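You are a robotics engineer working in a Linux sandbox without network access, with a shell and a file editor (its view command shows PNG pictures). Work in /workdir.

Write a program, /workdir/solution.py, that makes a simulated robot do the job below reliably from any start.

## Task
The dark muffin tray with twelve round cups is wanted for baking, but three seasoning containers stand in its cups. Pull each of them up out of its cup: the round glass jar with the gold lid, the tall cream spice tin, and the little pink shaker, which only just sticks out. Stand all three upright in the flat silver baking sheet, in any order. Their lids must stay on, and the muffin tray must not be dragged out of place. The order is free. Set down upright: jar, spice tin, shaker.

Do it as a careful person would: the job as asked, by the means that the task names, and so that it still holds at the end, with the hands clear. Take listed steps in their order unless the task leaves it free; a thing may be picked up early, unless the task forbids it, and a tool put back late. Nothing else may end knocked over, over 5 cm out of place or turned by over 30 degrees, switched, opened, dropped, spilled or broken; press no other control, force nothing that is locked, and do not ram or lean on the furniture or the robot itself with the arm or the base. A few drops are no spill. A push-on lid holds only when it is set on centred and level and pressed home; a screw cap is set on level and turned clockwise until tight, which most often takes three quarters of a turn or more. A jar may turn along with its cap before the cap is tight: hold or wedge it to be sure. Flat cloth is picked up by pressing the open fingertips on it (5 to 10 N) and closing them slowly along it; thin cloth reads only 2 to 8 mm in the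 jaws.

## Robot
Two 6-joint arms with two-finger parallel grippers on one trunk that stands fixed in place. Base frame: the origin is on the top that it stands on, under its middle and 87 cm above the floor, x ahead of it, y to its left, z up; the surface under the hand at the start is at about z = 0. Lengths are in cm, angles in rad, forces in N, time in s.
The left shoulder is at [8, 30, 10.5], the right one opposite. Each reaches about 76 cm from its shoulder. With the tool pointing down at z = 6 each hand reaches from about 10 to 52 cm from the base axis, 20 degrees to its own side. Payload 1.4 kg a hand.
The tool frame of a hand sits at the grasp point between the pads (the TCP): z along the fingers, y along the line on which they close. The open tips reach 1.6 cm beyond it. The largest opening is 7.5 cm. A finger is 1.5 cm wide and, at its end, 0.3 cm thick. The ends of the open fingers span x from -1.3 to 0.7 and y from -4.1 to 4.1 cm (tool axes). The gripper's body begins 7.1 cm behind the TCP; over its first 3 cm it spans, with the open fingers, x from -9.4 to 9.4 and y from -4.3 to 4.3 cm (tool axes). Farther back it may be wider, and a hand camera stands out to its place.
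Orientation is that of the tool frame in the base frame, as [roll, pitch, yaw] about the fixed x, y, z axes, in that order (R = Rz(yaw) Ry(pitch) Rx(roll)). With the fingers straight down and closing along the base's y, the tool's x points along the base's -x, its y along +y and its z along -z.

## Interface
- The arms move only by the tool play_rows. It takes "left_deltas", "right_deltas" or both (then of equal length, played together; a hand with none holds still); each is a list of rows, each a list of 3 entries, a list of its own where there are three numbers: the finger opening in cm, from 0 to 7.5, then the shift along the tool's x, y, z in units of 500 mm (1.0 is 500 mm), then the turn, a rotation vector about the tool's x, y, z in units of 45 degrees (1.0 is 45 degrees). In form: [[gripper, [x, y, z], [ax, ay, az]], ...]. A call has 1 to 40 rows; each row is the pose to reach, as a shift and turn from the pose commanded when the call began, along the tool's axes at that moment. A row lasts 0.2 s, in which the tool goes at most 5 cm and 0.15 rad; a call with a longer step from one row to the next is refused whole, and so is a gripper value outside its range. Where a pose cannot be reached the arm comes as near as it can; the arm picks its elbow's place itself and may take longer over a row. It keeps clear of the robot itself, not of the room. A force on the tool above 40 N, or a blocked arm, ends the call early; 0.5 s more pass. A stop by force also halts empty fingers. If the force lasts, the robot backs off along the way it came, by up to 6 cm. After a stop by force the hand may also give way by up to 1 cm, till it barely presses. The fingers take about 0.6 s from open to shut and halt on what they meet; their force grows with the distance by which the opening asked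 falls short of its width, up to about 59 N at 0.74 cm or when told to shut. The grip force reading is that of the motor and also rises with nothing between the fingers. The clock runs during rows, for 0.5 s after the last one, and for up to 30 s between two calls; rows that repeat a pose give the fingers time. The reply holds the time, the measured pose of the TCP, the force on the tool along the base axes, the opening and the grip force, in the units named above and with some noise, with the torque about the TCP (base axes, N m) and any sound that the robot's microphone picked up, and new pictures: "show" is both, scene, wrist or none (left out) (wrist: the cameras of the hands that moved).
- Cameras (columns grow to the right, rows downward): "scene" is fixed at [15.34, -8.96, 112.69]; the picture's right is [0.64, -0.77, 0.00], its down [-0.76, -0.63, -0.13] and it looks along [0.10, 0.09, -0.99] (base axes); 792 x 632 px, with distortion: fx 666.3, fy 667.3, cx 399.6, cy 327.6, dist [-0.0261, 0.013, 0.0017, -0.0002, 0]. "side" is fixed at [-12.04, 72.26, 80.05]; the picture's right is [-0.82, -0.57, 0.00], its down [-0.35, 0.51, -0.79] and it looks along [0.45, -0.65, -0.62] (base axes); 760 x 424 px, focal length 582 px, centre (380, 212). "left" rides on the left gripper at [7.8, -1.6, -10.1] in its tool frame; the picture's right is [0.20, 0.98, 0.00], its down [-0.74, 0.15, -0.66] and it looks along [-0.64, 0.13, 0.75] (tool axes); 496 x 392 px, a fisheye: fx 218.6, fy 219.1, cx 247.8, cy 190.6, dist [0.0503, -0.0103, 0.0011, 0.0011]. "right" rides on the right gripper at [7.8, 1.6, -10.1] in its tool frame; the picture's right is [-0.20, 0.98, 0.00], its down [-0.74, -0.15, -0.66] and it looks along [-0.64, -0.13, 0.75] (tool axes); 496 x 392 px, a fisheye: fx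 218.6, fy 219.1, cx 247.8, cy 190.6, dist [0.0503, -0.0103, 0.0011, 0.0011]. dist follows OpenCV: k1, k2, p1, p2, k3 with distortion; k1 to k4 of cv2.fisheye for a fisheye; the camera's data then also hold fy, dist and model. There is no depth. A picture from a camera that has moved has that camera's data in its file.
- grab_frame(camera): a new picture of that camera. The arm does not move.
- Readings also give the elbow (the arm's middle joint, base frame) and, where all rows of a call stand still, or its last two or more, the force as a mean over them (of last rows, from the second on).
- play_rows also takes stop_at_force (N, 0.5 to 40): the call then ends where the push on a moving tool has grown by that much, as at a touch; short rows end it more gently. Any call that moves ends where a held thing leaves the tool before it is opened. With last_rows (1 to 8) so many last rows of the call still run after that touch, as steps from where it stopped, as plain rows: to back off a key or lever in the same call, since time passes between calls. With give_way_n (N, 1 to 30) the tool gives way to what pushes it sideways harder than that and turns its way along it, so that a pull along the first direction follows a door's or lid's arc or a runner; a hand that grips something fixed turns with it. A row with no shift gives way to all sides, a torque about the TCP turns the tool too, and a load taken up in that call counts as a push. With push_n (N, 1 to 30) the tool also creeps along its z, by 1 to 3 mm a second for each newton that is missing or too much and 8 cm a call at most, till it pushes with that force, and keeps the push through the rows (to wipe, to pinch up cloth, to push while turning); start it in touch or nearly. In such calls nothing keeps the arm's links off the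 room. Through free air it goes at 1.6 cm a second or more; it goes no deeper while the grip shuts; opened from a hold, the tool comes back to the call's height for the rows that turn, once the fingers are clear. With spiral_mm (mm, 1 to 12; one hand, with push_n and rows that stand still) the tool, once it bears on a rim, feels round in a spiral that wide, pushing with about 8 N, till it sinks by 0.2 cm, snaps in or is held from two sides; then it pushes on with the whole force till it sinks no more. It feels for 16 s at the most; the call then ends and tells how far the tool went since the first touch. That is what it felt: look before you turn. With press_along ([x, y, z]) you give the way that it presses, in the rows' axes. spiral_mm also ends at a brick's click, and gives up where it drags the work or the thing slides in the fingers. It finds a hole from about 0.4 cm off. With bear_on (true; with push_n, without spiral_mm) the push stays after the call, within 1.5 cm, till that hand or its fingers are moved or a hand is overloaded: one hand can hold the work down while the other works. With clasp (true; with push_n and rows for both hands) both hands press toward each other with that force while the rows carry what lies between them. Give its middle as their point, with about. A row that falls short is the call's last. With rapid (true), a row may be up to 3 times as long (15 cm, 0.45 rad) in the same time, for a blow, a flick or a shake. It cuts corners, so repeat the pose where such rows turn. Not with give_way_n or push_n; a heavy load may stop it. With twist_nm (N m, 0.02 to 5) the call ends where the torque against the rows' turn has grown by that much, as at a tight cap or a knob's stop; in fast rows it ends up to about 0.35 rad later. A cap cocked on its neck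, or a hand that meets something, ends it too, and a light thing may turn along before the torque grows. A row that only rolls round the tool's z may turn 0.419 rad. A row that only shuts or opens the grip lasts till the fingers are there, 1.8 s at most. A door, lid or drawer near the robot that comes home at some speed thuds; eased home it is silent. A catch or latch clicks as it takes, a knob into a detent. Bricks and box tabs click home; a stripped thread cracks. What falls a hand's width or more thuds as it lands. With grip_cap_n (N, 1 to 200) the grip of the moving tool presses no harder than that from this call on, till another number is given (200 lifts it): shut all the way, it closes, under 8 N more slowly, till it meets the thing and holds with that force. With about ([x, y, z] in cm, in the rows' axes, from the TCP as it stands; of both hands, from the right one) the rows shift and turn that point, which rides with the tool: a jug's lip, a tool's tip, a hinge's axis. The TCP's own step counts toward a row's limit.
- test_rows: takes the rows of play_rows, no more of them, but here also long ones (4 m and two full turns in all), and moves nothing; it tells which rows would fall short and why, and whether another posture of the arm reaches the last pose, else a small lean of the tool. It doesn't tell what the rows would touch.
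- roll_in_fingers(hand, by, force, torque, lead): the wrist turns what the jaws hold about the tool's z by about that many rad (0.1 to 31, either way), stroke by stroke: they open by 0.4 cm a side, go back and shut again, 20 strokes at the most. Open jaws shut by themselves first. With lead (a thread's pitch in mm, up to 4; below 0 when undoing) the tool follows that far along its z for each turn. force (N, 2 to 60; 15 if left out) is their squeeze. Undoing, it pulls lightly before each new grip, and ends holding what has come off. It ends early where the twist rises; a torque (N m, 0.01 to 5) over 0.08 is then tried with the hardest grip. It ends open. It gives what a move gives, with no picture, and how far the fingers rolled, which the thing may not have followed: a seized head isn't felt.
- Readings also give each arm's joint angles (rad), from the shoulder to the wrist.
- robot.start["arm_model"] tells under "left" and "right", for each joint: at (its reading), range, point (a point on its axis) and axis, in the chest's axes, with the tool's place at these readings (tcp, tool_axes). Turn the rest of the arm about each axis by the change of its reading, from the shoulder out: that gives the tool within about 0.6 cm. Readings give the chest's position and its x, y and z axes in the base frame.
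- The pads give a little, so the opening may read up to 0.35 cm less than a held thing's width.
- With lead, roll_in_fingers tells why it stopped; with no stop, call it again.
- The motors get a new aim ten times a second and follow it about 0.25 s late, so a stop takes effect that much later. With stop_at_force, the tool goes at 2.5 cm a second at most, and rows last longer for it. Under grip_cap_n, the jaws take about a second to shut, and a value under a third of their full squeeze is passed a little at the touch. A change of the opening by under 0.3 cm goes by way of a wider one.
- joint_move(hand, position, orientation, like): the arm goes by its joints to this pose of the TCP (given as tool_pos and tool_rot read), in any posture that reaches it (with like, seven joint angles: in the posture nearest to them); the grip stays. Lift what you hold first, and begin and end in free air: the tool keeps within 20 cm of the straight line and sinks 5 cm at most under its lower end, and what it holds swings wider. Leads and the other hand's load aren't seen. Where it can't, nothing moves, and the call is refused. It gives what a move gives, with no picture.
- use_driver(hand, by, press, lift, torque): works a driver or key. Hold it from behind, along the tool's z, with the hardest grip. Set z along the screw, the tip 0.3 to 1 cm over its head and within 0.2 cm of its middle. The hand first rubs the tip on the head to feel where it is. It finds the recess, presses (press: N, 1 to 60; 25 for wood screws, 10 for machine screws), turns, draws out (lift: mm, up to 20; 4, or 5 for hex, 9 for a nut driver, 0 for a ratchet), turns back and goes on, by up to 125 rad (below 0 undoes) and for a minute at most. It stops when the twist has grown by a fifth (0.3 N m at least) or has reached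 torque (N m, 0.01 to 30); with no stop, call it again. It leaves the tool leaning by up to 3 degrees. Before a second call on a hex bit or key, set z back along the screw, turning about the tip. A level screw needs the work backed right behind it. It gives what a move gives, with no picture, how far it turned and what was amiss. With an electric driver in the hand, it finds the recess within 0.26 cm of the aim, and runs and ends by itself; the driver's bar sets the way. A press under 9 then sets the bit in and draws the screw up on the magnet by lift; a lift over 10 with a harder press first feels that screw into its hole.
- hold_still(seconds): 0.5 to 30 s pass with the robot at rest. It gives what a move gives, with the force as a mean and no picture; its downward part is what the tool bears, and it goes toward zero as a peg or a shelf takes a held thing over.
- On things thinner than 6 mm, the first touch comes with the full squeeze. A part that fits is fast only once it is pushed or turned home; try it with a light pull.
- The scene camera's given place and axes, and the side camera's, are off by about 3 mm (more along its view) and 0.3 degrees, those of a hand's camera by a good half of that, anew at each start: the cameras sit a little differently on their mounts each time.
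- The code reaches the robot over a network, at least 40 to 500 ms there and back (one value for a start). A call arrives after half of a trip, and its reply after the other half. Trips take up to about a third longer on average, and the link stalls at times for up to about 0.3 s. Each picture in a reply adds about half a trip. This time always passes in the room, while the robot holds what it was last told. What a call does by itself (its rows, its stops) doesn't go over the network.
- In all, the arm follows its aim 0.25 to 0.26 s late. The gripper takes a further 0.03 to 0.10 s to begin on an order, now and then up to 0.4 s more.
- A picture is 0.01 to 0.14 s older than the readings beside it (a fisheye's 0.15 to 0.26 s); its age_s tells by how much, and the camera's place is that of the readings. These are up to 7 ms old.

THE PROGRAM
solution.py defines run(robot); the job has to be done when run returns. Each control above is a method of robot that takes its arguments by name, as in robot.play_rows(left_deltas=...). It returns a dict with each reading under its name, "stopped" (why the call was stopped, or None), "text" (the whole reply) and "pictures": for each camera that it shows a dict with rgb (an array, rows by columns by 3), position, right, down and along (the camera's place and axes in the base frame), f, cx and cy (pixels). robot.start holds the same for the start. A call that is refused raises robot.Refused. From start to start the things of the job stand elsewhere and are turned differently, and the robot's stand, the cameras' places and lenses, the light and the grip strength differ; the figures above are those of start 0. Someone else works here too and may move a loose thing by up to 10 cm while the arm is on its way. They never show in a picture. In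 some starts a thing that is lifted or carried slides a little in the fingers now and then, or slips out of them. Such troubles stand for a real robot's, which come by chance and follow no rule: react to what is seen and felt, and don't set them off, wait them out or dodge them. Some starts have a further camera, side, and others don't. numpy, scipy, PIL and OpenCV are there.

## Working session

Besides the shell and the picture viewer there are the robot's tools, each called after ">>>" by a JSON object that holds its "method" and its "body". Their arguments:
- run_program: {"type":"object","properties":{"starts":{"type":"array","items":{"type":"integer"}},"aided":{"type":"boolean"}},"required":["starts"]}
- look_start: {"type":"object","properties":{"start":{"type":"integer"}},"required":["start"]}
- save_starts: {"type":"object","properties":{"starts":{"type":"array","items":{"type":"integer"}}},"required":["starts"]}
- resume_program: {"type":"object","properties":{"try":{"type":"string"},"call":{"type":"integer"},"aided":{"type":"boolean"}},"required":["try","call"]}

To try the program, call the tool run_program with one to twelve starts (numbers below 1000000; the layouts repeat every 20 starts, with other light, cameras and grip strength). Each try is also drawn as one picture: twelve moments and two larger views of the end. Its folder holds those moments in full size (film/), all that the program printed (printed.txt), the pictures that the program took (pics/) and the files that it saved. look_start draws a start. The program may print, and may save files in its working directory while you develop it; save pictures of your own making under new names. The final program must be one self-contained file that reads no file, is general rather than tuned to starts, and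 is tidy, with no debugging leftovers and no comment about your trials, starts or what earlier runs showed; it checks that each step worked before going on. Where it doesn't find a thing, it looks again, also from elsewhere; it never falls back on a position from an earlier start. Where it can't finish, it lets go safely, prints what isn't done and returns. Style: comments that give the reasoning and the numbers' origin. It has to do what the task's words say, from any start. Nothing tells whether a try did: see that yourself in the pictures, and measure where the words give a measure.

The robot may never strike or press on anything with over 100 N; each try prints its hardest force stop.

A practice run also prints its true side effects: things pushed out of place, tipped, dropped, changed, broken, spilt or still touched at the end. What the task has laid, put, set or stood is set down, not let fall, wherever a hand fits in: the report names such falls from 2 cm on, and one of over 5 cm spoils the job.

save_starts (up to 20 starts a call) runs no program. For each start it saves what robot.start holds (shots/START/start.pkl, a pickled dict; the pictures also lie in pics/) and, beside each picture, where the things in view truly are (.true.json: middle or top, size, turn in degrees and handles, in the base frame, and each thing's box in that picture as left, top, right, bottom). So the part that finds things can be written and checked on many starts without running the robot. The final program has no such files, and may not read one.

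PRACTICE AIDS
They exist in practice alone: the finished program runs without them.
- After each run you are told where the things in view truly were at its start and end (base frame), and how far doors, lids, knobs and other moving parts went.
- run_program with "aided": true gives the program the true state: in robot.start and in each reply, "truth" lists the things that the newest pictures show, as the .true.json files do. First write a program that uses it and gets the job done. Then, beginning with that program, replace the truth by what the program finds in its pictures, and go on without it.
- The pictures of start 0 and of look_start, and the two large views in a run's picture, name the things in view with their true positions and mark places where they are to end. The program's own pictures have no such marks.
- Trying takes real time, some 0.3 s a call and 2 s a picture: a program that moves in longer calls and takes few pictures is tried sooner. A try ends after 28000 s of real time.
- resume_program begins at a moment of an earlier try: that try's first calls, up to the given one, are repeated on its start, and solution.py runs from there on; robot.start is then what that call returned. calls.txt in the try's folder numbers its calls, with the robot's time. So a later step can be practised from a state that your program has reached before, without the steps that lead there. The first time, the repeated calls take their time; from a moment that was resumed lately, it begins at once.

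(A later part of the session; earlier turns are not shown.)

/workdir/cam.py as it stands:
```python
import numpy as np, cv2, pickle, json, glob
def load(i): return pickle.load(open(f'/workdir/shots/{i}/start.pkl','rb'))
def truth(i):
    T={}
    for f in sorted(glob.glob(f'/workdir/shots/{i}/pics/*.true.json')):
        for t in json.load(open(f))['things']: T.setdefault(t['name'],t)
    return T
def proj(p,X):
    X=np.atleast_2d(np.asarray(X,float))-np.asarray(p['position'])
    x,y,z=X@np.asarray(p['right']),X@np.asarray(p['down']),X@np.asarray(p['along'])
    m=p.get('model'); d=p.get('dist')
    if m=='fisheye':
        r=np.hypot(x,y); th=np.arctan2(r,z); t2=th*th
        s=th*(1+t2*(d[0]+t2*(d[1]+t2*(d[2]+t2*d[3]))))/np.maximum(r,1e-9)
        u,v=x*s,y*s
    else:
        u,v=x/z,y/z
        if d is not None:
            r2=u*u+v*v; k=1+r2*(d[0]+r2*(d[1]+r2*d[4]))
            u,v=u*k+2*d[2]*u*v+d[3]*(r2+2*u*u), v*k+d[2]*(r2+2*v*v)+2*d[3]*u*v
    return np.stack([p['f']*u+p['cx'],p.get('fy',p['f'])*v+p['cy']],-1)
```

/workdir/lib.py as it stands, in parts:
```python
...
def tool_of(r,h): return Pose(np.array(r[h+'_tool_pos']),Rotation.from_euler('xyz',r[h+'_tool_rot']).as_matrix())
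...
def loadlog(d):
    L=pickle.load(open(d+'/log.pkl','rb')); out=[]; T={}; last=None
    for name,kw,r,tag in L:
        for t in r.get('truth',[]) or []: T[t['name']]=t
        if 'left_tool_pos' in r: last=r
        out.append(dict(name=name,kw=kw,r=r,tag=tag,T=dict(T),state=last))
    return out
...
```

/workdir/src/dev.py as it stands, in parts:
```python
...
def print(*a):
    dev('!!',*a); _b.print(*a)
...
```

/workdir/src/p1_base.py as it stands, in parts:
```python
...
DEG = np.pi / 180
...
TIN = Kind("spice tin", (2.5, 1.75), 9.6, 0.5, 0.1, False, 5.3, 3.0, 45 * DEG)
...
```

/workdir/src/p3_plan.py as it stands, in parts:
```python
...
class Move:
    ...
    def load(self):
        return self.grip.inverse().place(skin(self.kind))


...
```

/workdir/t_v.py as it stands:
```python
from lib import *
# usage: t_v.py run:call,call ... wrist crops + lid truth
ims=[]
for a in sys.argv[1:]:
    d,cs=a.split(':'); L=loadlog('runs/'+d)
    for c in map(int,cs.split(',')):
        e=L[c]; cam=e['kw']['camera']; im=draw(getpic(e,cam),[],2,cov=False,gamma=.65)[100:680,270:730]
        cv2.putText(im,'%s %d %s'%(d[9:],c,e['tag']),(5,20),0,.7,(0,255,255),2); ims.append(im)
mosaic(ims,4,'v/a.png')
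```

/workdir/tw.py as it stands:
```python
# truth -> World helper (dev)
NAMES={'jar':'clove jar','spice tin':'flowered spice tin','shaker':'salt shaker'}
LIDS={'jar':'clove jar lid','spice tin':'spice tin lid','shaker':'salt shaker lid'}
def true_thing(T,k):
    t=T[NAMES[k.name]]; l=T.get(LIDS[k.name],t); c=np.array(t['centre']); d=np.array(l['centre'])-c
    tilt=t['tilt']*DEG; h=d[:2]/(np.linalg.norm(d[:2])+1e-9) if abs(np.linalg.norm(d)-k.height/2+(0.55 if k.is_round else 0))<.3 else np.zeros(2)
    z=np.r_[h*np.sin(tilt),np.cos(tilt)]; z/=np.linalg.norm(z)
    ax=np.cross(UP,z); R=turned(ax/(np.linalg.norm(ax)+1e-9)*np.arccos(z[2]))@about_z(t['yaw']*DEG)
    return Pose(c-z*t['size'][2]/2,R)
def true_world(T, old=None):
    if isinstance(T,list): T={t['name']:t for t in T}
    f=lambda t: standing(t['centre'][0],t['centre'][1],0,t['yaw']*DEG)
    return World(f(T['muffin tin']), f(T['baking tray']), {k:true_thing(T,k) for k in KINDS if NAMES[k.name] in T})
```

```bash
cd /workdir && python3 t_v.py 007_start19:92,96,106 007_start17:67,70,79; sed -n 1,200p runs/007_start17/detail.txt | cut -c1-170 | sed -n '/spice tin/,$p' | head -120
```

```text
  3 survey    spice tin  [22.  19.2  3. ] tilt 0 TRUE d[ 0.1 -0.   0. ] ang 0 (tilt 0)
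  3 survey    shaker  [30.1  3.2  0.4] tilt 0 TRUE d[-0. -0.  0.] ang 0 (tilt 0)
  4 over   l t27 [28.2 16.4 22.1] err [-0.01 -0.01  0.06] 0.1 F [2.4, -0.3, 2.7] op 7.5 g 0.0  
  5 over   look 290 0.92 [-0.49  0.44  0.39] [ 0.8  1.1 -3.6]
  5 over   == shaker left lean 30 w 2.8
  6 pre    l t33 [24.6  3.1 12.5] err [-0.01 -0.13 -0.07] 0.3 F [-0.2, 3.8, -2.3] op 3.9 g 0.1  
  8 pre    look 325 0.88 [-0.21  0.26 -0.15] [-0.5  0.5  0.2]
  8 pre    thing 0.81 38 TRUE d[ 0.  -0.1  0.1] ang 0 (tilt 0)
  9 mid    l t37 [26.9  3.3  8.8] err [-0.02  0.18  0.13] 0.4 F [0.2, 0.0, 1.3] op 3.9 g 0.0  
 10 mid    look 284 0.88 [-0.12 -0.18  0.  ] [0.  0.3 0.3]
 10 mid    thing 0.82 48 TRUE d[ 0.  -0.1  0.1] ang 1 (tilt 0)
 11 in     l t39 [29.1  3.1  4.8] err [-0.08 -0.05  0.  ] 0.5 F [-0.7, -0.5, 1.3] op 3.9 g 0.0  
 12 in     l t41 [29.7  3.2  4. ] err [0.03 0.02 0.01] 0.4 F [-0.3, 0.7, 0.9] op 3.9 g 0.0  
 13 grip   l t43 [29.7  3.2  4. ] err [ 0.   -0.02  0.  ] 0.3 F [-0.9, 0.4, 2.0] op 2.7 g 50.8  
 14 lift   l t45 [29.8  3.1  9.5] err [ 0.07 -0.03 -0.32] 0.0 F [0.3, -0.7, -2.5] op 2.7 g 50.7  
 15 lift   held [-0.6  0.2  3.5] tilt 1 TRUE d[ 0.3 -0.   0.1] ang 1 (tilt 0)
 16 carry  l t51 [ 31.7 -16.2   8.6] err [0.06 0.07 0.38] 0.7 F [-3.8, 5.7, -1.0] op 2.7 g 51.0  
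 17 carry  held [-0.7  0.2  3.5] tilt 0 TRUE d[ 0.  -0.3  0.2] ang 0 (tilt 0)
 19 down   l t55 [ 31.4 -16.1   5.3] err [-0.17  0.18 -0.06] 0.6 F [0.8, -1.5, 1.7] op 2.7 g 50.6  
 20 down   l t56 [ 31.5 -16.1   4.9] err [ 0.04 -0.06  0.07] 0.1 F [-0.3, -0.5, 1.2] op 2.7 g 51.5  
 21 down   l t58 [ 31.4 -16.1   4.4] err [-0.02  0.04 -0.1 ] 0.0 F [0.6, 0.7, -0.9] op 2.7 g 51.1  
 22 down   l t59 [ 31.5 -16.2   4.2] err [ 0.04 -0.08  0.15] 0.1 F [2.0, -2.2, 4.9] op 2.7 g 51.3  
 23 down   l t60 [ 31.5 -16.2   4.1] err [ 0.02 -0.06  0.31] 0.2 F [1.9, -1.5, 9.0] op 2.7 g 51.0  
 24 down   held [-0.8  0.2  3.6] tilt 0 TRUE d[ 0.  -0.3  0.1] ang 1 (tilt 0)
 25 back   l t63 [ 31.5 -16.2   3.6] err [-0.02  0.02 -0.44] 0.5 F [-2.4, 3.2, -0.5] op 3.9 g 0.1  
 26 back   l t65 [ 29.1 -11.6  11.9] err [ 0.1  -0.07 -0.23] 0.2 F [0.9, -1.5, -1.3] op 3.9 g 0.0  
 27 park   l t74 [12.4 57.4 23.7] err [ 0.4   0.26 -0.09] 0.6 F [-0.2, -0.3, -0.9] op 3.9 g 0.0  
 28 park   l t75 [10.9 57.6 23.9] err [ 0.03  0.05 -0.14] 0.1 F [0.4, -0.1, -1.8] op 3.9 g 0.1  
 29 survey tray [30.1 15.2] sheet [ 36.3 -28.4] 135
 29 survey    jar  [38.3 11.1  3. ] tilt 2 TRUE d[-0.2 -0.1 -0.1] ang 1 (tilt 2)
 29 survey    spice tin  [22.  19.2  3. ] tilt 1 TRUE d[ 0.1 -0.  -0.1] ang 1 (tilt 0)
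 29 survey    shaker  [ 31.8 -16.6   0.4] tilt 0 TRUE d[ 0.   0.1 -0. ] ang 0 (tilt 0)
 30 over   r t86 [22.8  1.9 22.2] err [-0.11  0.1   0.24] 0.4 F [-2.3, -4.3, -3.4] op 7.5 g 0.1  
 31 over   look 378 0.93 [-0.83  0.69  0.1 ] [-0.3  2.1 -0.1]
 31 over   == jar right lean 46 w 6.2
 32 pre    r t89 [33.2  5.7 15. ] err [-0.01 -0.06  0.11] 0.2 F [0.5, 1.7, 2.2] op 7.5 g 0.1  
 34 pre    look 253 0.94 [-0.25 -0.29 -0.1 ] [ 0.1  0.4 -0.2]
 34 pre    thing 0.69 154 TRUE d[-0.  -0.1 -0.1] ang 0 (tilt 2)
 35 mid    r t93 [35.2  8.1 11.6] err [-0.08 -0.13 -0.05] 0.8 F [-2.1, -3.9, -2.0] op 7.5 g 0.1  
 36 mid    look 245 0.93 [ 0.12 -0.22 -0.04] [0.2 0.3 0.2]
 36 mid    thing 0.74 197 TRUE d[-0.  -0.1 -0.1] ang 0 (tilt 2)
 37 in     r t96 [37.9 10.7  8.8] err [ 0.17 -0.01  0.14] 0.7 F [0.6, 1.2, 1.6] op 7.5 g 0.0  
 38 in     r t97 [38.3 11.2  8. ] err [ 0.02  0.09 -0.  ] 0.2 F [-2.4, -4.6, -0.8] op 7.5 g 0.1  
 39 grip   r t99 [38.3 11.2  8. ] err [ 0.05 -0.03  0.02] 0.3 F [1.1, 1.7, 3.5] op 6.11 g 51.3  
 40 lift   r t101 [38.2 11.  10.8] err [-0.19 -0.25 -0.71] 1.1 F [0.5, 0.3, -4.1] op 6.11 g 50.7  
 41 lift   held [ 0. -0.  5.] tilt 2 TRUE d[ 0.1 -0.   0.1] ang 2 (tilt 2)
 42 carry  r t107 [ 37.6 -26.6   9.6] err [-0.24  0.29 -0.28] 1.0 F [4.2, 0.0, -0.6] op 6.11 g 51.2  
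 43 carry  held [ 0.1 -0.   5.1] tilt 0 TRUE d[-0.2 -0.3 -0.5] ang 1 (tilt 1)
 45 down   r t111 [ 37.8 -26.9   6.8] err [-0.17  0.03 -0.02] 0.4 F [0.9, 0.6, 0.7] op 6.11 g 51.1  
 46 down   r t112 [ 37.8 -26.9   6.4] err [ 0.04 -0.02  0.01] 0.2 F [-0.2, -0.5, -0.7] op 6.11 g 50.4  
 47 down   r t114 [ 37.8 -26.9   6. ] err [ 0.    0.   -0.04] 0.1 F [0.6, 0.7, -0.5] op 6.11 g 51.0  
 48 down   r t115 [ 37.8 -26.9   5.6] err [0.01 0.01 0.01] 0.2 F [-0.4, -0.2, 0.4] op 6.11 g 50.6  
 49 down   r t116 [ 37.8 -27.    5.2] err [ 0.02 -0.06 -0.04] 0.1 F [-0.4, 0.3, -0.9] op 6.11 g 51.1  
 50 down   r t117 [ 38.  -26.9   5. ] err [0.21 0.09 0.19] 0.5 F [-0.4, 0.1, 1.3] op 6.11 g 51.2  
 51 down   r t118 [ 38.4 -26.9   4.9] err [ 0.41 -0.02  0.33] 1.2 F [-0.7, -0.3, 3.7] op 6.11 g 50.9  
 52 down   held [ 0.1 -0.   5. ] tilt 1 TRUE d[-0.2 -0.2 -0.6] ang 1 (tilt 1)
 53 back   r t122 [ 38.5 -26.9   5. ] err [ 0.03 -0.02  0.04] 0.0 F [-0.4, 0.3, 0.7] op 7.5 g 0.0  
 54 back   r t125 [ 31.1 -27.8  11.5] err [-0.11 -0.03 -0.27] 0.3 F [0.6, 0.8, -2.1] op 7.5 g 0.1  
 55 park   r t130 [ 11.  -57.6  24.1] err [ 0.12 -0.07  0.1 ] 0.5 F [0.6, 0.9, -3.4] op 7.5 g 0.0  
 56 survey tray [30.1 15.2] sheet [ 36.3 -28.4] 135
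 56 survey    jar  [ 38.5 -26.2   0.4] tilt 0 TRUE d[-0.1  0.2 -0.1] ang 0 (tilt 0)
 56 survey    spice tin  [22.1 19.2  3. ] tilt 1 TRUE d[ 0.1 -0.  -0.1] ang 1 (tilt 0)
 56 survey    shaker  [ 31.8 -16.6   0.4] tilt 0 TRUE d[ 0.   0.1 -0. ] ang 0 (tilt 0)
 56 survey == spice tin right lean 35 w 5.0
 57 pre    r t141 [25.9  8.7 17.7] err [0.25 0.09 0.23] 0.6 F [-3.1, -3.6, -2.2] op 7.5 g 0.0  
 58 pre    r t143 [21.4 12.8 17.2] err [-0.13 -0.13 -0.01] 0.3 F [-0.9, -2.4, 0.0] op 7.5 g 0.0  
 60 pre    look 280 0.97 [-0.03  0.02 -0.2 ] [ 0.3 -0.2  0.1]
 60 pre    thing 0.87 135 TRUE d[-0.1  0.1  0. ] ang 1 (tilt 0)
 61 mid    r t147 [21.9 15.3 13.5] err [ 0.04 -0.23  0.02] 0.7 F [-1.0, -0.1, 0.8] op 7.5 g 0.1  
 62 mid    look 251 0.98 [-0.05  0.05 -0.01] [ 0.1 -0.  -0.1]
 62 mid    thing 0.81 157 TRUE d[-0.   0.1  0.1] ang 1 (tilt 0)
 63 in     r t149 [21.7 18.3  9.9] err [-0.1   0.1  -0.13] 0.9 F [-2.6, -4.9, -0.5] op 7.5 g 0.1  
 64 in     r t151 [21.8 18.9  9.3] err [-0.    0.07  0.13] 0.4 F [0.4, -0.9, 1.1] op 7.5 g 0.1  
 65 grip   r t153 [21.7 18.9  9.3] err [-0.05 -0.01 -0.03] 0.4 F [-0.1, 2.4, 2.6] op 4.93 g 51.2  
 66 lift   r t155 [21.7 19.  12.3] err [ 0.01  0.09 -0.11] 0.3 F [-2.6, -4.6, -3.3] op 4.93 g 50.8  
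 67 lift   held [-0.  -0.7  6. ] tilt 1 TRUE d[-0.2  0.2  0.2] ang 1 (tilt 0)
 68 carry  r t164 [ 26.1 -23.9  12.6] err [-0.04  0.01  0.23] 0.3 F [-0.8, -1.0, -1.8] op 4.93 g 51.2  
 69 carry  r t166 [ 26.5 -25.3  10.8] err [-0.09 -0.02  0.04] 0.4 F [0.7, 1.5, 2.1] op 4.93 g 50.8  
 70 carry  held [ 0.2 -0.8  6.4] tilt 4 TRUE d[-0.1 -0.6 -0.3] ang 2 (tilt 6)
 72 down   r t170 [ 26.3 -25.3   8.2] err [-0.04  0.02  0.01] 0.1 F [-0.1, -0.6, 1.2] op 4.93 g 51.1  
 73 down   r t171 [ 26.3 -25.2   7.7] err [ 0.08  0.06 -0.07] 0.2 F [0.8, 0.5, 1.4] op 4.93 g 50.7  
 74 down   r t172 [ 26.3 -25.3   7.3] err [-0.06 -0.05  0.01] 0.2 F [0.2, 0.6, 1.2] op 4.93 g 51.0  
 75 down   r t174 [ 26.3 -25.3   6.9] err [0.   0.02 0.  ] 0.1 F [1.0, 0.9, 0.6] op 4.93 g 51.0  
 76 down   r t175 [ 26.3 -25.2   6.7] err [0.02 0.04 0.14] 0.2 F [0.2, -0.4, 5.6] op 4.93 g 50.9  
 77 down   r t176 [ 26.5 -25.4   6.5] err [ 0.26 -0.21  0.24] 1.2 F [-0.4, 1.6, 11.6] op 4.93 g 51.0  
 78 down   r t177 [ 26.8 -25.6   6.3] err [ 0.28 -0.13  0.23] 1.1 F [-1.7, 0.2, 12.7] op 4.93 g 50.7  
 79 down   held [ 0.2 -0.9  6.2] tilt 4 TRUE d[-0.  -0.7 -0.3] ang 1 (tilt 2)
 80 back   r t180 [ 26.6 -25.3   6. ] err [-0.23  0.23 -0.38] 1.5 F [-0.3, 0.2, 1.1] op 7.5 g 0.1  
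 81 back   r t183 [ 21.3 -21.8  13.6] err [-0.14  0.07 -0.14] 0.8 F [0.1, -2.2, -0.7] op 7.5 g 0.0  
 82 park   r t187 [ 10.8 -57.6  24.1] err [-0.03 -0.04  0.11] 0.8 F [-0.5, 1.8, -3.2] op 7.5 g 0.2  
 83 survey tray [30.1 15.2] sheet [ 36.3 -28.4] 135
 83 survey    jar  [ 38.5 -26.2   0.4] tilt 1 TRUE d[-0.1  0.2 -0.1] ang 1 (tilt 0)
 83 survey    spice tin  [ 27.8 -25.4   0.4] tilt 1 TRUE d[-0.2  0.  -0.1] ang 1 (tilt 0)
 83 survey    shaker  [ 31.8 -16.6   0.4] tilt 0 TRUE d[ 0.  0. -0.] ang 0 (tilt 0)
```

View /workdir/v/a.png

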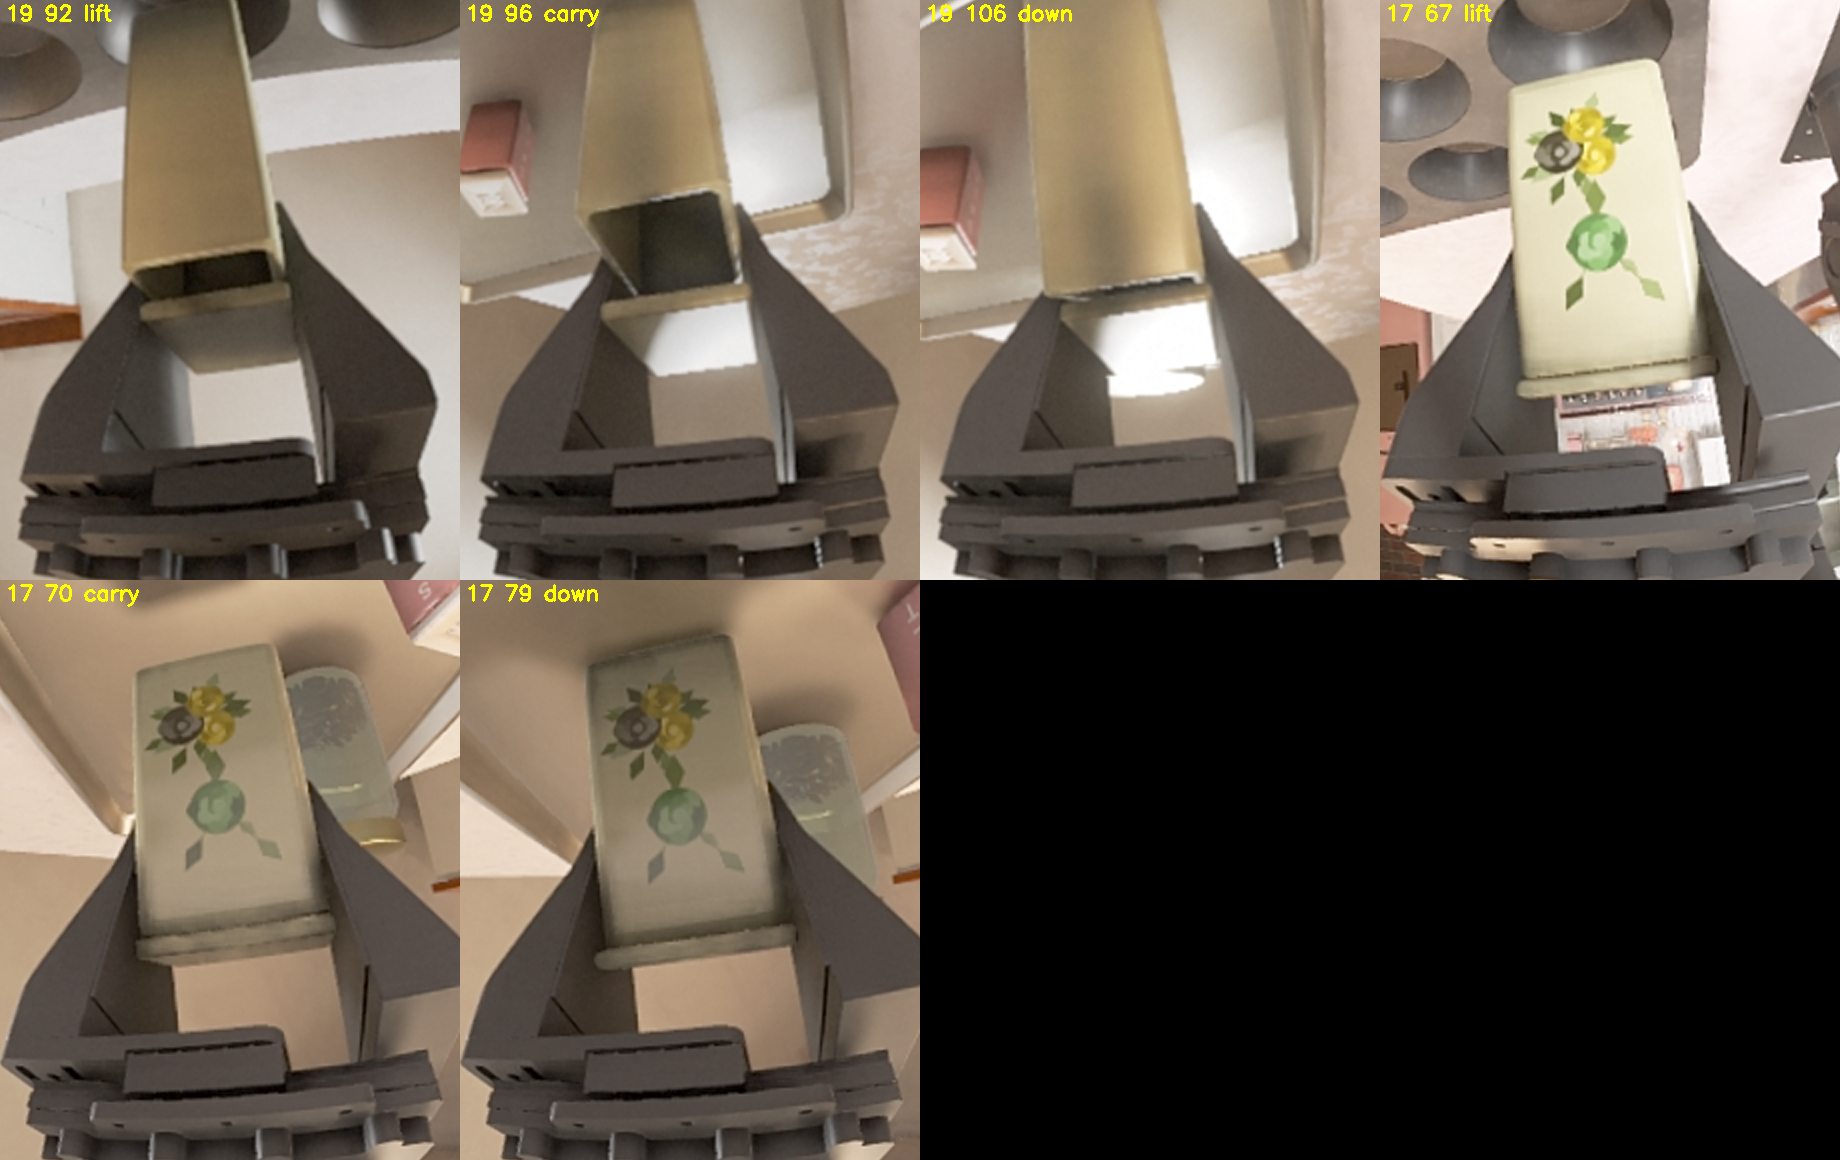

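```bash
cd /workdir && cat > t_lid.py <<'EOF'
from lib import *
np.set_printoptions(suppress=True,linewidth=200,precision=2)
for d in sorted(glob.glob('runs/%s'%sys.argv[1])):
    if not os.path.exists(d+'/log.pkl'): continue
    L=loadlog(d); o=''
    for i,e in enumerate(L):
        tr={t['name']:t for t in e['r'].get('truth',[]) or []}
        for k in (TIN,):
            if NAMES[k.name] in tr and LIDS[k.name] in tr:
                b,l=tr[NAMES[k.name]],tr[LIDS[k.name]]; c=np.array(b['centre']); dd=np.array(l['centre'])-c
                for h in ('left','right'):
                    s=e['state']; t=tool_of(s,h)
                    if np.linalg.norm(t.at-c)<7 and s[h+'_gripper_force']>5:
                        o+=' [%d %s lean%d op%.2f g%d dist%.2f tilt%d/%d]'%(i,e['tag'][:4],np.arccos(-t.axes[2,2])/DEG,s[h+'_opening'],s[h+'_gripper_force'],np.linalg.norm(dd),b['tilt'],l['tilt'])
    print(d[5:],o)
EOF
python3 t_lid.py '00*'; python3 - <<'EOF'
import json,glob
T=json.load(open(glob.glob('/workdir/shots/0/*/*scene*.true.json')[0] if glob.glob('/workdir/shots/0/*/*scene*.true.json') else glob.glob('/workdir/shots/0/*scene*.true.json')[0]))
print(T)
EOF
```

```text
003_start0  [75 grip lean47 op3.45 g22 dist4.80 tilt1/1] [76 grip lean47 op3.45 g22 dist4.80 tilt1/1] [77 lift lean47 op3.45 g22 dist4.80 tilt1/1] [78 lift lean47 op3.45 g22 dist4.90 tilt1/1] [79 carr lean46 op3.45 g21 dist4.90 tilt2/2] [80 carr lean46 op3.45 g21 dist4.90 tilt2/2] [81 carr lean46 op3.45 g21 dist4.90 tilt2/2] [82 abov lean47 op3.45 g22 dist4.90 tilt1/1] [83 abov lean47 op3.45 g22 dist4.90 tilt1/1] [84 down lean47 op3.45 g22 dist4.80 tilt1/1] [85 down lean47 op3.45 g21 dist4.80 tilt1/1] [86 down lean47 op3.45 g22 dist4.90 tilt1/1] [87 down lean47 op3.45 g21 dist4.80 tilt1/1] [88 down lean48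 op3.45 g21 dist4.80 tilt0/0] [89 down lean49 op3.45 g22 dist4.90 tilt0/0] [90 down lean50 op3.45 g22 dist4.90 tilt0/0] [91 down lean50 op3.45 g22 dist4.90 tilt0/0]
004_start1  [75 grip lean51 op3.45 g21 dist4.80 tilt1/1] [76 grip lean51 op3.45 g21 dist4.80 tilt1/1] [77 lift lean52 op3.45 g22 dist4.80 tilt1/1] [78 lift lean52 op3.45 g22 dist4.80 tilt1/1] [79 carr lean52 op3.45 g22 dist4.91 tilt3/3] [80 carr lean52 op3.45 g22 dist4.91 tilt3/3] [81 carr lean52 op3.45 g22 dist4.91 tilt3/3] [82 abov lean52 op3.45 g21 dist4.81 tilt3/3] [83 abov lean52 op3.45 g21 dist4.81 tilt3/3] [84 down lean52 op3.45 g22 dist4.90 tilt3/3] [85 down lean52 op3.45 g22 dist4.90 tilt3/3] [86 down lean52 op3.45 g21 dist4.81 tilt3/3] [87 down lean53 op3.45 g22 dist4.81 tilt3/3] [88 down lean53 op3.45 g22 dist4.90 tilt2/2] [89 down lean54 op3.45 g21 dist4.80 tilt1/1] [90 down lean55 op3.45 g21 dist4.80 tilt1/1] [91 down lean55 op3.45 g21 dist4.80 tilt1/1]
004_start10  [13 grip lean35 op3.44 g23 dist4.80 tilt0/0] [14 grip lean35 op3.44 g23 dist4.80 tilt0/0] [15 lift lean36 op3.44 g22 dist4.80 tilt0/0] [16 lift lean36 op3.44 g22 dist4.80 tilt0/0] [17 carr lean36 op3.44 g22 dist4.80 tilt2/2] [18 carr lean36 op3.44 g22 dist4.80 tilt2/2] [19 carr lean36 op3.44 g22 dist4.80 tilt2/2] [20 abov lean35 op3.44 g23 dist4.80 tilt2/2] [21 abov lean35 op3.44 g23 dist4.80 tilt2/2] [22 down lean35 op3.44 g23 dist4.80 tilt2/2] [23 down lean35 op3.44 g22 dist4.90 tilt2/2] [24 down lean35 op3.44 g23 dist4.80 tilt2/2] [25 down lean35 op3.44 g22 dist4.90 tilt2/2] [26 down lean36 op3.44 g22 dist4.80 tilt2/2] [27 down lean37 op3.44 g23 dist4.80 tilt2/2] [28 down lean39 op3.44 g23 dist4.81 tilt2/2] [29 down lean39 op3.44 g23 dist4.81 tilt2/2]
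004_start11  [13 grip lean32 op3.46 g21 dist4.80 tilt0/0] [14 grip lean32 op3.46 g21 dist4.80 tilt0/0] [15 lift lean32 op3.46 g21 dist4.90 tilt0/0] [16 lift lean32 op3.46 g21 dist4.90 tilt0/0] [17 carr lean31 op3.46 g21 dist4.90 tilt1/1] [18 carr lean31 op3.46 g21 dist4.80 tilt1/1] [19 carr lean31 op3.46 g21 dist4.80 tilt1/1] [20 abov lean32 op3.46 g21 dist4.90 tilt2/2] [21 abov lean32 op3.46 g21 dist4.80 tilt2/2] [22 down lean32 op3.46 g21 dist4.90 tilt2/2] [23 down lean32 op3.46 g21 dist4.80 tilt2/2] [24 down lean33 op3.46 g21 dist4.80 tilt0/0] [25 down lean33 op3.46 g21 dist4.90 tilt0/0] [26 down lean33 op3.46 g21 dist4.90 tilt0/0] [27 down lean34 op3.46 g22 dist4.90 tilt0/0] [28 down lean35 op3.46 g21 dist4.90 tilt0/0] [29 down lean35 op3.46 g21 dist4.90 tilt0/0]
004_start13  [13 grip lean26 op3.46 g21 dist4.80 tilt0/0] [14 grip lean26 op3.46 g21 dist4.80 tilt0/0] [15 lift lean26 op3.46 g21 dist4.80 tilt0/0] [16 lift lean26 op3.46 g21 dist4.80 tilt0/0] [17 carr lean26 op3.46 g21 dist4.90 tilt1/1] [18 carr lean26 op3.46 g21 dist4.90 tilt1/1] [19 carr lean26 op3.46 g21 dist4.90 tilt1/1] [20 abov lean26 op3.46 g21 dist4.80 tilt1/1] [21 abov lean26 op3.46 g21 dist4.80 tilt1/1] [22 down lean26 op3.46 g21 dist4.90 tilt1/1] [23 down lean26 op3.46 g21 dist4.90 tilt1/1] [24 down lean26 op3.46 g21 dist4.90 tilt1/1] [25 down lean27 op3.46 g22 dist4.80 tilt1/1] [26 down lean27 op3.46 g21 dist4.90 tilt0/0] [27 down lean28 op3.46 g21 dist4.90 tilt0/0] [28 down lean29 op3.46 g22 dist4.90 tilt0/0] [29 down lean29 op3.46 g22 dist4.90 tilt0/0]
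004_start2  [13 grip lean35 op3.45 g22 dist4.80 tilt0/0] [14 grip lean35 op3.45 g22 dist4.80 tilt0/0] [15 lift lean35 op3.45 g22 dist4.90 tilt0/0] [16 lift lean35 op3.45 g22 dist4.80 tilt0/0] [17 carr lean35 op3.45 g22 dist4.81 tilt3/3] [18 carr lean35 op3.45 g22 dist4.81 tilt3/3] [19 carr lean35 op3.45 g22 dist4.81 tilt3/3] [20 abov lean34 op3.45 g22 dist4.91 tilt3/3] [21 abov lean34 op3.45 g22 dist4.81 tilt3/3] [22 down lean34 op3.45 g22 dist4.91 tilt3/3] [23 down lean34 op3.45 g22 dist4.81 tilt2/2] [24 down lean35 op3.45 g21 dist4.80 tilt1/1] [25 down lean35 op3.45 g22 dist4.80 tilt1/1] [26 down lean37 op3.45 g22 dist4.90 tilt0/0] [27 down lean38 op3.45 g22 dist4.90 tilt0/0] [28 down lean38 op3.45 g22 dist4.90 tilt0/0] [29 down lean38 op3.45 g22 dist4.90 tilt0/0]
004_start3  [75 grip lean35 op3.46 g21 dist4.80 tilt1/1] [76 grip lean35 op3.46 g21 dist4.80 tilt1/1] [77 lift lean35 op3.46 g21 dist4.80 tilt1/1] [78 lift lean35 op3.46 g21 dist4.80 tilt1/1] [79 carr lean35 op3.46 g20 dist4.82 tilt4/4] [80 carr lean35 op3.46 g20 dist4.82 tilt4/4] [81 carr lean35 op3.46 g20 dist4.82 tilt4/4] [82 abov lean35 op3.46 g21 dist4.82 tilt5/5] [83 abov lean35 op3.46 g21 dist4.82 tilt5/5] [84 down lean35 op3.46 g21 dist4.82 tilt5/5] [85 down lean35 op3.46 g20 dist4.92 tilt5/5] [86 down lean35 op3.46 g21 dist4.82 tilt5/5] [87 down lean35 op3.46 g21 dist4.92 tilt5/5] [88 down lean36 op3.44 g24 dist4.82 tilt5/5] [89 down lean36 op3.44 g25 dist4.92 tilt5/5] [90 down lean36 op3.44 g24 dist4.82 tilt5/5] [91 down lean36 op3.44 g24 dist4.82 tilt5/5]
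004_start4  [44 grip lean43 op3.43 g23 dist4.80 tilt0/0] [45 grip lean43 op3.43 g23 dist4.80 tilt0/0] [46 lift lean43 op3.43 g21 dist4.88 tilt36/36] [47 lift lean43 op3.43 g21 dist4.86 tilt36/36]
004_start5  [75 grip lean41 op3.46 g21 dist4.80 tilt0/0] [76 grip lean41 op3.46 g21 dist4.80 tilt0/0] [77 lift lean41 op3.46 g22 dist4.80 tilt1/1] [78 lift lean41 op3.46 g22 dist4.80 tilt1/1] [79 carr lean40 op3.46 g21 dist4.90 tilt1/1] [80 carr lean40 op3.46 g21 dist4.90 tilt1/1] [81 carr lean40 op3.46 g21 dist4.90 tilt1/1] [82 abov lean41 op3.46 g22 dist4.90 tilt1/1] [83 abov lean41 op3.46 g22 dist4.90 tilt1/1] [84 down lean41 op3.46 g21 dist4.80 tilt1/1] [85 down lean41 op3.46 g22 dist4.80 tilt1/1] [86 down lean42 op3.46 g22 dist4.80 tilt1/1] [87 down lean43 op3.46 g21 dist4.80 tilt1/1] [88 down lean44 op3.46 g22 dist4.80 tilt1/1] [89 down lean45 op3.46 g22 dist4.80 tilt1/1] [90 down lean45 op3.46 g22 dist4.80 tilt1/1] [91 down lean45 op3.46 g22 dist4.80 tilt1/1]
004_start6  [44 grip lean45 op3.45 g20 dist4.90 tilt0/0] [45 grip lean45 op3.45 g20 dist4.90 tilt0/0] [46 lift lean44 op3.45 g21 dist4.80 tilt1/1] [47 lift lean44 op3.45 g21 dist4.80 tilt1/1] [48 carr lean45 op3.45 g21 dist4.80 tilt1/1] [49 carr lean45 op3.45 g21 dist4.90 tilt1/1] [50 carr lean45 op3.45 g21 dist4.90 tilt1/1] [51 abov lean44 op3.45 g20 dist4.80 tilt2/2] [52 abov lean44 op3.45 g20 dist4.80 tilt2/2] [53 down lean44 op3.45 g20 dist4.80 tilt2/2] [54 down lean44 op3.45 g20 dist4.90 tilt2/2] [55 down lean44 op3.45 g21 dist4.90 tilt2/2] [56 down lean45 op3.45 g21 dist4.80 tilt1/1] [57 down lean46 op3.45 g21 dist4.80 tilt0/0] [58 down lean47 op3.45 g21 dist4.90 tilt0/0] [59 down lean47 op3.45 g21 dist4.90 tilt0/0] [60 down lean47 op3.45 g21 dist4.90 tilt0/0]
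004_start7  [44 grip lean40 op3.43 g22 dist4.90 tilt0/0] [45 grip lean40 op3.43 g22 dist4.90 tilt0/0] [46 lift lean41 op3.43 g23 dist4.80 tilt0/0] [47 lift lean41 op3.43 g23 dist4.80 tilt0/0] [48 carr lean40 op3.43 g22 dist4.90 tilt1/1] [49 carr lean40 op3.43 g22 dist4.90 tilt1/1] [50 carr lean40 op3.43 g22 dist4.90 tilt1/1] [51 abov lean40 op3.43 g22 dist4.80 tilt1/1] [52 abov lean40 op3.43 g22 dist4.90 tilt1/1] [53 down lean40 op3.43 g22 dist4.80 tilt1/1] [54 down lean40 op3.43 g22 dist4.90 tilt1/1] [55 down lean41 op3.43 g22 dist4.80 tilt1/1] [56 down lean41 op3.43 g22 dist4.80 tilt0/0] [57 down lean42 op3.46 g22 dist4.90 tilt0/0] [58 down lean43 op3.43 g23 dist4.90 tilt0/0] [59 down lean44 op3.43 g22 dist4.90 tilt0/0] [60 down lean44 op3.43 g22 dist4.90 tilt0/0]
004_start8  [13 grip lean54 op3.43 g25 dist4.80 tilt0/0] [14 grip lean54 op3.43 g25 dist4.80 tilt0/0] [15 lift lean53 op3.43 g26 dist4.80 tilt1/1] [16 lift lean53 op3.43 g26 dist4.80 tilt1/1] [17 carr lean53 op3.43 g26 dist4.81 tilt3/3] [18 carr lean53 op3.43 g26 dist4.81 tilt3/3] [19 carr lean53 op3.43 g26 dist4.81 tilt3/3] [20 abov lean54 op3.43 g26 dist4.91 tilt3/3] [21 abov lean54 op3.43 g26 dist4.91 tilt3/3] [22 down lean54 op3.43 g26 dist4.91 tilt3/3] [23 down lean54 op3.43 g26 dist4.81 tilt2/2] [24 down lean55 op3.43 g25 dist4.90 tilt2/2] [25 down lean55 op3.43 g26 dist4.80 tilt2/2] [26 down lean56 op3.43 g26 dist4.80 tilt2/2] [27 down lean57 op3.43 g26 dist4.81 tilt2/2] [28 down lean58 op3.43 g26 dist4.81 tilt2/2] [29 down lean58 op3.43 g26 dist4.81 tilt2/2]
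004_start9  [75 grip lean40 op3.45 g21 dist4.80 tilt1/1] [76 grip lean40 op3.45 g21 dist4.80 tilt1/1] [77 lift lean40 op3.45 g21 dist4.80 tilt1/1] [78 lift lean40 op3.45 g21 dist4.80 tilt1/1] [79 carr lean40 op3.45 g21 dist4.91 tilt3/3] [80 carr lean40 op3.45 g21 dist4.91 tilt3/3] [81 carr lean40 op3.45 g21 dist4.91 tilt3/3] [82 abov lean40 op3.45 g21 dist4.81 tilt4/4] [83 abov lean40 op3.45 g21 dist4.91 tilt4/4] [84 down lean40 op3.45 g21 dist4.91 tilt3/3] [85 down lean41 op3.45 g21 dist4.81 tilt3/3] [86 down lean42 op3.45 g21 dist4.90 tilt2/2] [87 down lean43 op3.45 g21 dist4.80 tilt1/1] [88 down lean43 op3.45 g21 dist4.80 tilt1/1] [89 down lean44 op3.45 g21 dist4.80 tilt1/1] [90 down lean45 op3.45 g21 dist4.90 tilt0/0] [91 down lean45 op3.45 g21 dist4.90 tilt0/0]
005_start14  [68 grip lean47 op3.46 g26 dist4.80 tilt1/1] [69 lift lean47 op3.46 g26 dist4.90 tilt1/1] [70 lift lean47 op3.46 g26 dist4.90 tilt1/1] [71 carr lean47 op3.46 g26 dist4.80 tilt1/1] [72 carr lean47 op3.46 g26 dist4.80 tilt1/1] [73 carr lean47 op3.46 g26 dist4.80 tilt1/1] [74 down lean46 op3.46 g26 dist4.80 tilt2/2] [75 down lean46 op3.46 g26 dist4.80 tilt2/2] [76 down lean46 op3.46 g25 dist4.91 tilt2/2] [77 down lean47 op3.46 g25 dist4.90 tilt1/1] [78 down lean47 op3.46 g25 dist4.80 tilt1/1] [79 down lean47 op3.46 g25 dist4.80 tilt1/1]
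005_start4  [155 grip lean42 op3.48 g22 dist4.80 tilt1/1] [156 lift lean42 op3.48 g21 dist4.80 tilt1/1] [157 lift lean42 op3.48 g21 dist4.80 tilt1/1] [158 carr lean43 op3.50 g22 dist6.17 tilt1/35] [159 carr lean43 op3.50 g22 dist6.07 tilt1/35] [160 carr lean43 op3.50 g22 dist6.07 tilt1/35] [161 down lean40 op3.50 g23 dist6.14 tilt3/33] [162 down lean40 op3.50 g22 dist6.22 tilt4/32] [163 down lean40 op3.50 g23 dist6.13 tilt4/32] [164 down lean40 op3.50 g23 dist6.13 tilt4/32] [165 down lean40 op3.50 g23 dist6.13 tilt3/33] [166 down lean41 op3.50 g23 dist6.15 tilt2/33] [167 down lean41 op3.50 g23 dist6.15 tilt2/33]
007_start15  [65 grip lean48 op3.41 g56 dist4.80 tilt0/0] [66 lift lean49 op3.41 g55 dist4.80 tilt0/0] [67 lift lean49 op3.41 g55 dist4.80 tilt0/0] [68 carr lean49 op3.41 g56 dist4.80 tilt1/1] [69 carr lean49 op3.41 g56 dist4.80 tilt1/1] [70 carr lean49 op3.41 g56 dist4.80 tilt1/1] [71 down lean49 op3.41 g56 dist4.80 tilt1/1] [72 down lean49 op3.41 g55 dist4.80 tilt1/1] [73 down lean49 op3.41 g55 dist4.80 tilt1/1] [74 down lean50 op3.41 g55 dist4.80 tilt0/0] [75 down lean50 op3.41 g56 dist4.80 tilt0/1] [76 down lean50 op3.41 g56 dist4.80 tilt1/1]
007_start16  [68 grip lean56 op3.43 g54 dist4.80 tilt1/1] [69 lift lean55 op3.43 g53 dist4.80 tilt1/1] [70 lift lean55 op3.43 g53 dist4.80 tilt1/1] [71 carr lean55 op3.43 g53 dist4.90 tilt2/2] [72 carr lean55 op3.43 g53 dist4.90 tilt2/2] [73 carr lean55 op3.43 g53 dist4.90 tilt2/2] [74 down lean55 op3.43 g54 dist4.90 tilt2/2] [75 down lean54 op3.43 g54 dist4.80 tilt2/2] [76 down lean55 op3.43 g53 dist4.90 tilt2/2] [77 down lean56 op3.43 g54 dist4.80 tilt1/1] [78 down lean56 op3.43 g54 dist4.80 tilt1/1]
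007_start17  [65 grip lean36 op4.93 g51 dist4.90 tilt1/1] [66 lift lean36 op4.93 g50 dist4.90 tilt1/1] [67 lift lean36 op4.93 g50 dist4.90 tilt1/1] [68 carr lean36 op4.93 g51 dist4.84 tilt7/7] [69 carr lean36 op4.93 g50 dist4.85 tilt7/7] [70 carr lean36 op4.93 g50 dist4.85 tilt7/7] [71 carr lean36 op4.93 g50 dist4.85 tilt7/7] [72 down lean36 op4.93 g51 dist4.83 tilt7/7] [73 down lean36 op4.93 g50 dist4.84 tilt7/7] [74 down lean35 op4.93 g51 dist4.83 tilt7/7] [75 down lean35 op4.93 g51 dist4.83 tilt7/7] [76 down lean36 op4.93 g50 dist4.83 tilt7/7] [77 down lean37 op4.93 g51 dist4.85 tilt5/6] [78 down lean38 op4.93 g50 dist4.83 tilt3/5] [79 down lean38 op4.93 g50 dist4.83 tilt3/5]
007_start18  [65 grip lean47 op3.43 g52 dist4.90 tilt0/0] [66 lift lean47 op3.43 g52 dist4.90 tilt0/0] [67 lift lean47 op3.43 g52 dist4.80 tilt0/0] [68 carr lean47 op3.43 g52 dist4.91 tilt3/3] [69 carr lean47 op3.43 g52 dist4.91 tilt3/3] [70 carr lean47 op3.43 g52 dist4.91 tilt3/3] [71 down lean47 op3.43 g52 dist4.81 tilt3/3] [72 down lean48 op3.43 g52 dist4.81 tilt3/3] [73 down lean48 op3.43 g52 dist4.81 tilt3/3] [74 down lean48 op3.43 g52 dist4.81 tilt4/4] [75 down lean49 op3.43 g52 dist4.92 tilt5/5] [76 down lean49 op3.43 g52 dist4.92 tilt5/5]
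007_start19  [90 grip lean44 op3.42 g56 dist4.80 tilt0/0] [91 lift lean44 op3.44 g56 dist5.60 tilt16/23] [92 lift lean44 op3.44 g56 dist5.60 tilt16/23] [93 lift lean44 op3.44 g57 dist5.60 tilt16/23] [94 lift lean44 op3.44 g57 dist5.60 tilt16/23] [95 carr lean29 op3.43 g57 dist6.53 tilt6/8] [96 carr lean29 op3.43 g57 dist6.41 tilt6/7] [97 carr lean29 op3.43 g57 dist6.41 tilt6/7] [98 carr lean21 op3.43 g56 dist6.43 tilt3/2] [99 carr lean21 op3.43 g56 dist6.43 tilt3/2] [100 carr lean21 op3.43 g56 dist6.40 tilt3/2] [101 down lean23 op3.44 g56 dist6.21 tilt12/2] [102 down lean24 op3.43 g57 dist6.18 tilt14/3] [103 down lean24 op3.43 g57 dist6.12 tilt16/3] [104 down lean25 op3.43 g57 dist6.01 tilt17/4] [105 down lean26 op3.43 g56 dist5.97 tilt19/5] [106 down lean26 op3.43 g56 dist5.97 tilt19/5]
007_start2  [13 grip lean35 op3.40 g58 dist4.80 tilt0/0] [14 lift lean35 op3.40 g58 dist4.80 tilt0/0] [15 lift lean35 op3.40 g58 dist4.90 tilt0/0] [16 carr lean36 op3.40 g59 dist4.80 tilt1/1] [17 carr lean36 op3.40 g59 dist4.80 tilt1/1] [18 carr lean36 op3.40 g59 dist4.80 tilt1/1] [19 down lean36 op3.40 g58 dist4.80 tilt1/1] [20 down lean36 op3.40 g58 dist4.80 tilt1/1] [21 down lean36 op3.40 g58 dist4.80 tilt1/1] [22 down lean37 op3.40 g58 dist4.90 tilt1/1] [23 down lean37 op3.40 g59 dist4.80 tilt1/1] [24 down lean37 op3.40 g59 dist4.80 tilt1/1]
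007_start4  [63 grip lean53 op3.41 g51 dist4.80 tilt1/1] [64 lift lean53 op3.41 g51 dist4.90 tilt1/1] [65 lift lean53 op3.41 g51 dist4.90 tilt1/1] [66 carr lean52 op3.41 g51 dist5.70 tilt1/2] [67 carr lean52 op3.41 g51 dist5.80 tilt1/2] [68 carr lean52 op3.41 g51 dist5.80 tilt1/2] [69 down lean53 op3.41 g51 dist5.80 tilt1/1] [70 down lean54 op3.41 g51 dist5.80 tilt2/0] [71 down lean54 op3.41 g51 dist5.80 tilt2/1] [72 down lean54 op3.41 g51 dist5.80 tilt2/1] [73 down lean53 op3.41 g51 dist5.70 tilt0/1] [74 carr lean50 op3.41 g51 dist5.71 tilt2/3] [75 carr lean50 op3.41 g51 dist5.71 tilt2/3] [76 carr lean50 op3.41 g51 dist5.71 tilt2/3] [77 down lean51 op3.41 g51 dist5.70 tilt1/2] [78 down lean52 op3.41 g51 dist5.70 tilt1/2] [79 down lean53 op3.41 g51 dist5.70 tilt0/1] [80 down lean53 op3.41 g51 dist5.70 tilt0/1] [81 down lean50 op3.41 g51 dist5.80 tilt2/3] [82 carr lean50 op3.41 g51 dist5.81 tilt3/4] [83 carr lean50 op3.41 g51 dist5.81 tilt3/4] [84 carr lean50 op3.41 g51 dist5.81 tilt3/4] [85 down lean51 op3.41 g51 dist5.80 tilt2/3] [86 down lean51 op3.41 g50 dist5.70 tilt1/2] [87 down lean52 op3.41 g51 dist5.70 tilt1/2] [88 down lean52 op3.41 g51 dist5.70 tilt1/2] [89 down lean50 op3.41 g51 dist5.71 tilt2/4] [90 undo lean50 op3.41 g51 dist6.80 tilt1/3] [91 undo lean51 op3.41 g51 dist6.80 tilt1/3] [92 undo lean51 op3.41 g50 dist6.71 tilt1/2] [93 undo lean52 op3.41 g51 dist6.71 tilt3/2]
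007_start5  [40 grip lean36 op3.42 g49 dist4.80 tilt2/2] [41 lift lean36 op3.42 g49 dist4.80 tilt2/2] [42 lift lean36 op3.42 g49 dist4.80 tilt2/2] [43 carr lean38 op3.42 g49 dist4.80 tilt1/1] [44 carr lean38 op3.42 g49 dist4.80 tilt1/1] [45 carr lean38 op3.42 g49 dist4.80 tilt1/1] [46 down lean37 op3.42 g49 dist4.80 tilt1/1] [47 down lean37 op3.42 g49 dist4.80 tilt1/1] [48 down lean38 op3.42 g49 dist4.80 tilt1/1] [49 down lean38 op3.42 g50 dist4.80 tilt1/1] [50 down lean38 op3.42 g50 dist4.80 tilt1/1]
{'time_s': 0.0, 'things': [{'name': 'clove jar', 'centre': [21.8, -13.1, 7.9], 'size': [6.2, 6.2, 9.7], 'yaw': 180.0, 'tilt': 3, 'foot_top_z': [2.9, 12.9], 'box': [427, 392, 454, 428]}, {'name': 'baking sheet', 'top': [39.0, 28.7, 0.4], 'size': [35.5, 23.5], 'yaw': 30.0}, {'name': 'flowered spice tin', 'centre': [38.3, -21.1, 7.5], 'size': [5.0, 3.5, 9.1], 'yaw': -180.0, 'tilt': 0, 'foot_top_z': [3.0, 12.1], 'box': [531, 339, 558, 379]}, {'name': 'salt shaker', 'centre': [30.0, -5.1, 2.5], 'size': [3.4, 2.8, 4.2], 'yaw': 180.0, 'tilt': 0, 'foot_top_z': [0.4, 4.6], 'box': [428, 326, 453, 352]}, {'name': 'spice tin lid', 'centre': [38.3, -21.1, 12.4], 'size': [5.2, 3.7, 0.5], 'yaw': -180.0, 'tilt': 0, 'foot_top_z': [12.1, 12.6], 'box': [541, 335, 580, 376]}, {'name': 'baking tray', 'centre': [39.0, 28.7, 0.9], 'size': [39.0, 27.0, 1.8], 'yaw': 30.0, 'tilt': 0, 'foot_top_z': [0.0, 1.8], 'box': [226, 76, 416, 297]}, {'name': 'muffin tin', 'centre': [30.0, -17.1, 1.6], 'size': [35.0, 26.5, 3.3], 'yaw': -90.0, 'tilt': 0, 'foot_top_z': [0.0, 3.3], 'box': [370, 264, 623, 505]}, {'name': 'clove jar lid', 'centre': [22.0, -13.1, 12.4], 'size': [6.2, 6.2, 1.2], 'yaw': 180.0, 'tilt': 3, 'foot_top_z': [11.7, 13.2], 'box': [431, 384, 472, 425]}, {'name': 'salt shaker lid', 'centre': [30.0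, -5.1, 4.9], 'size': [3.4, 2.8, 0.5], 'yaw': 180.0, 'tilt': 0, 'foot_top_z': [4.6, 5.1], 'box': [428, 323, 454, 349]}]}
```

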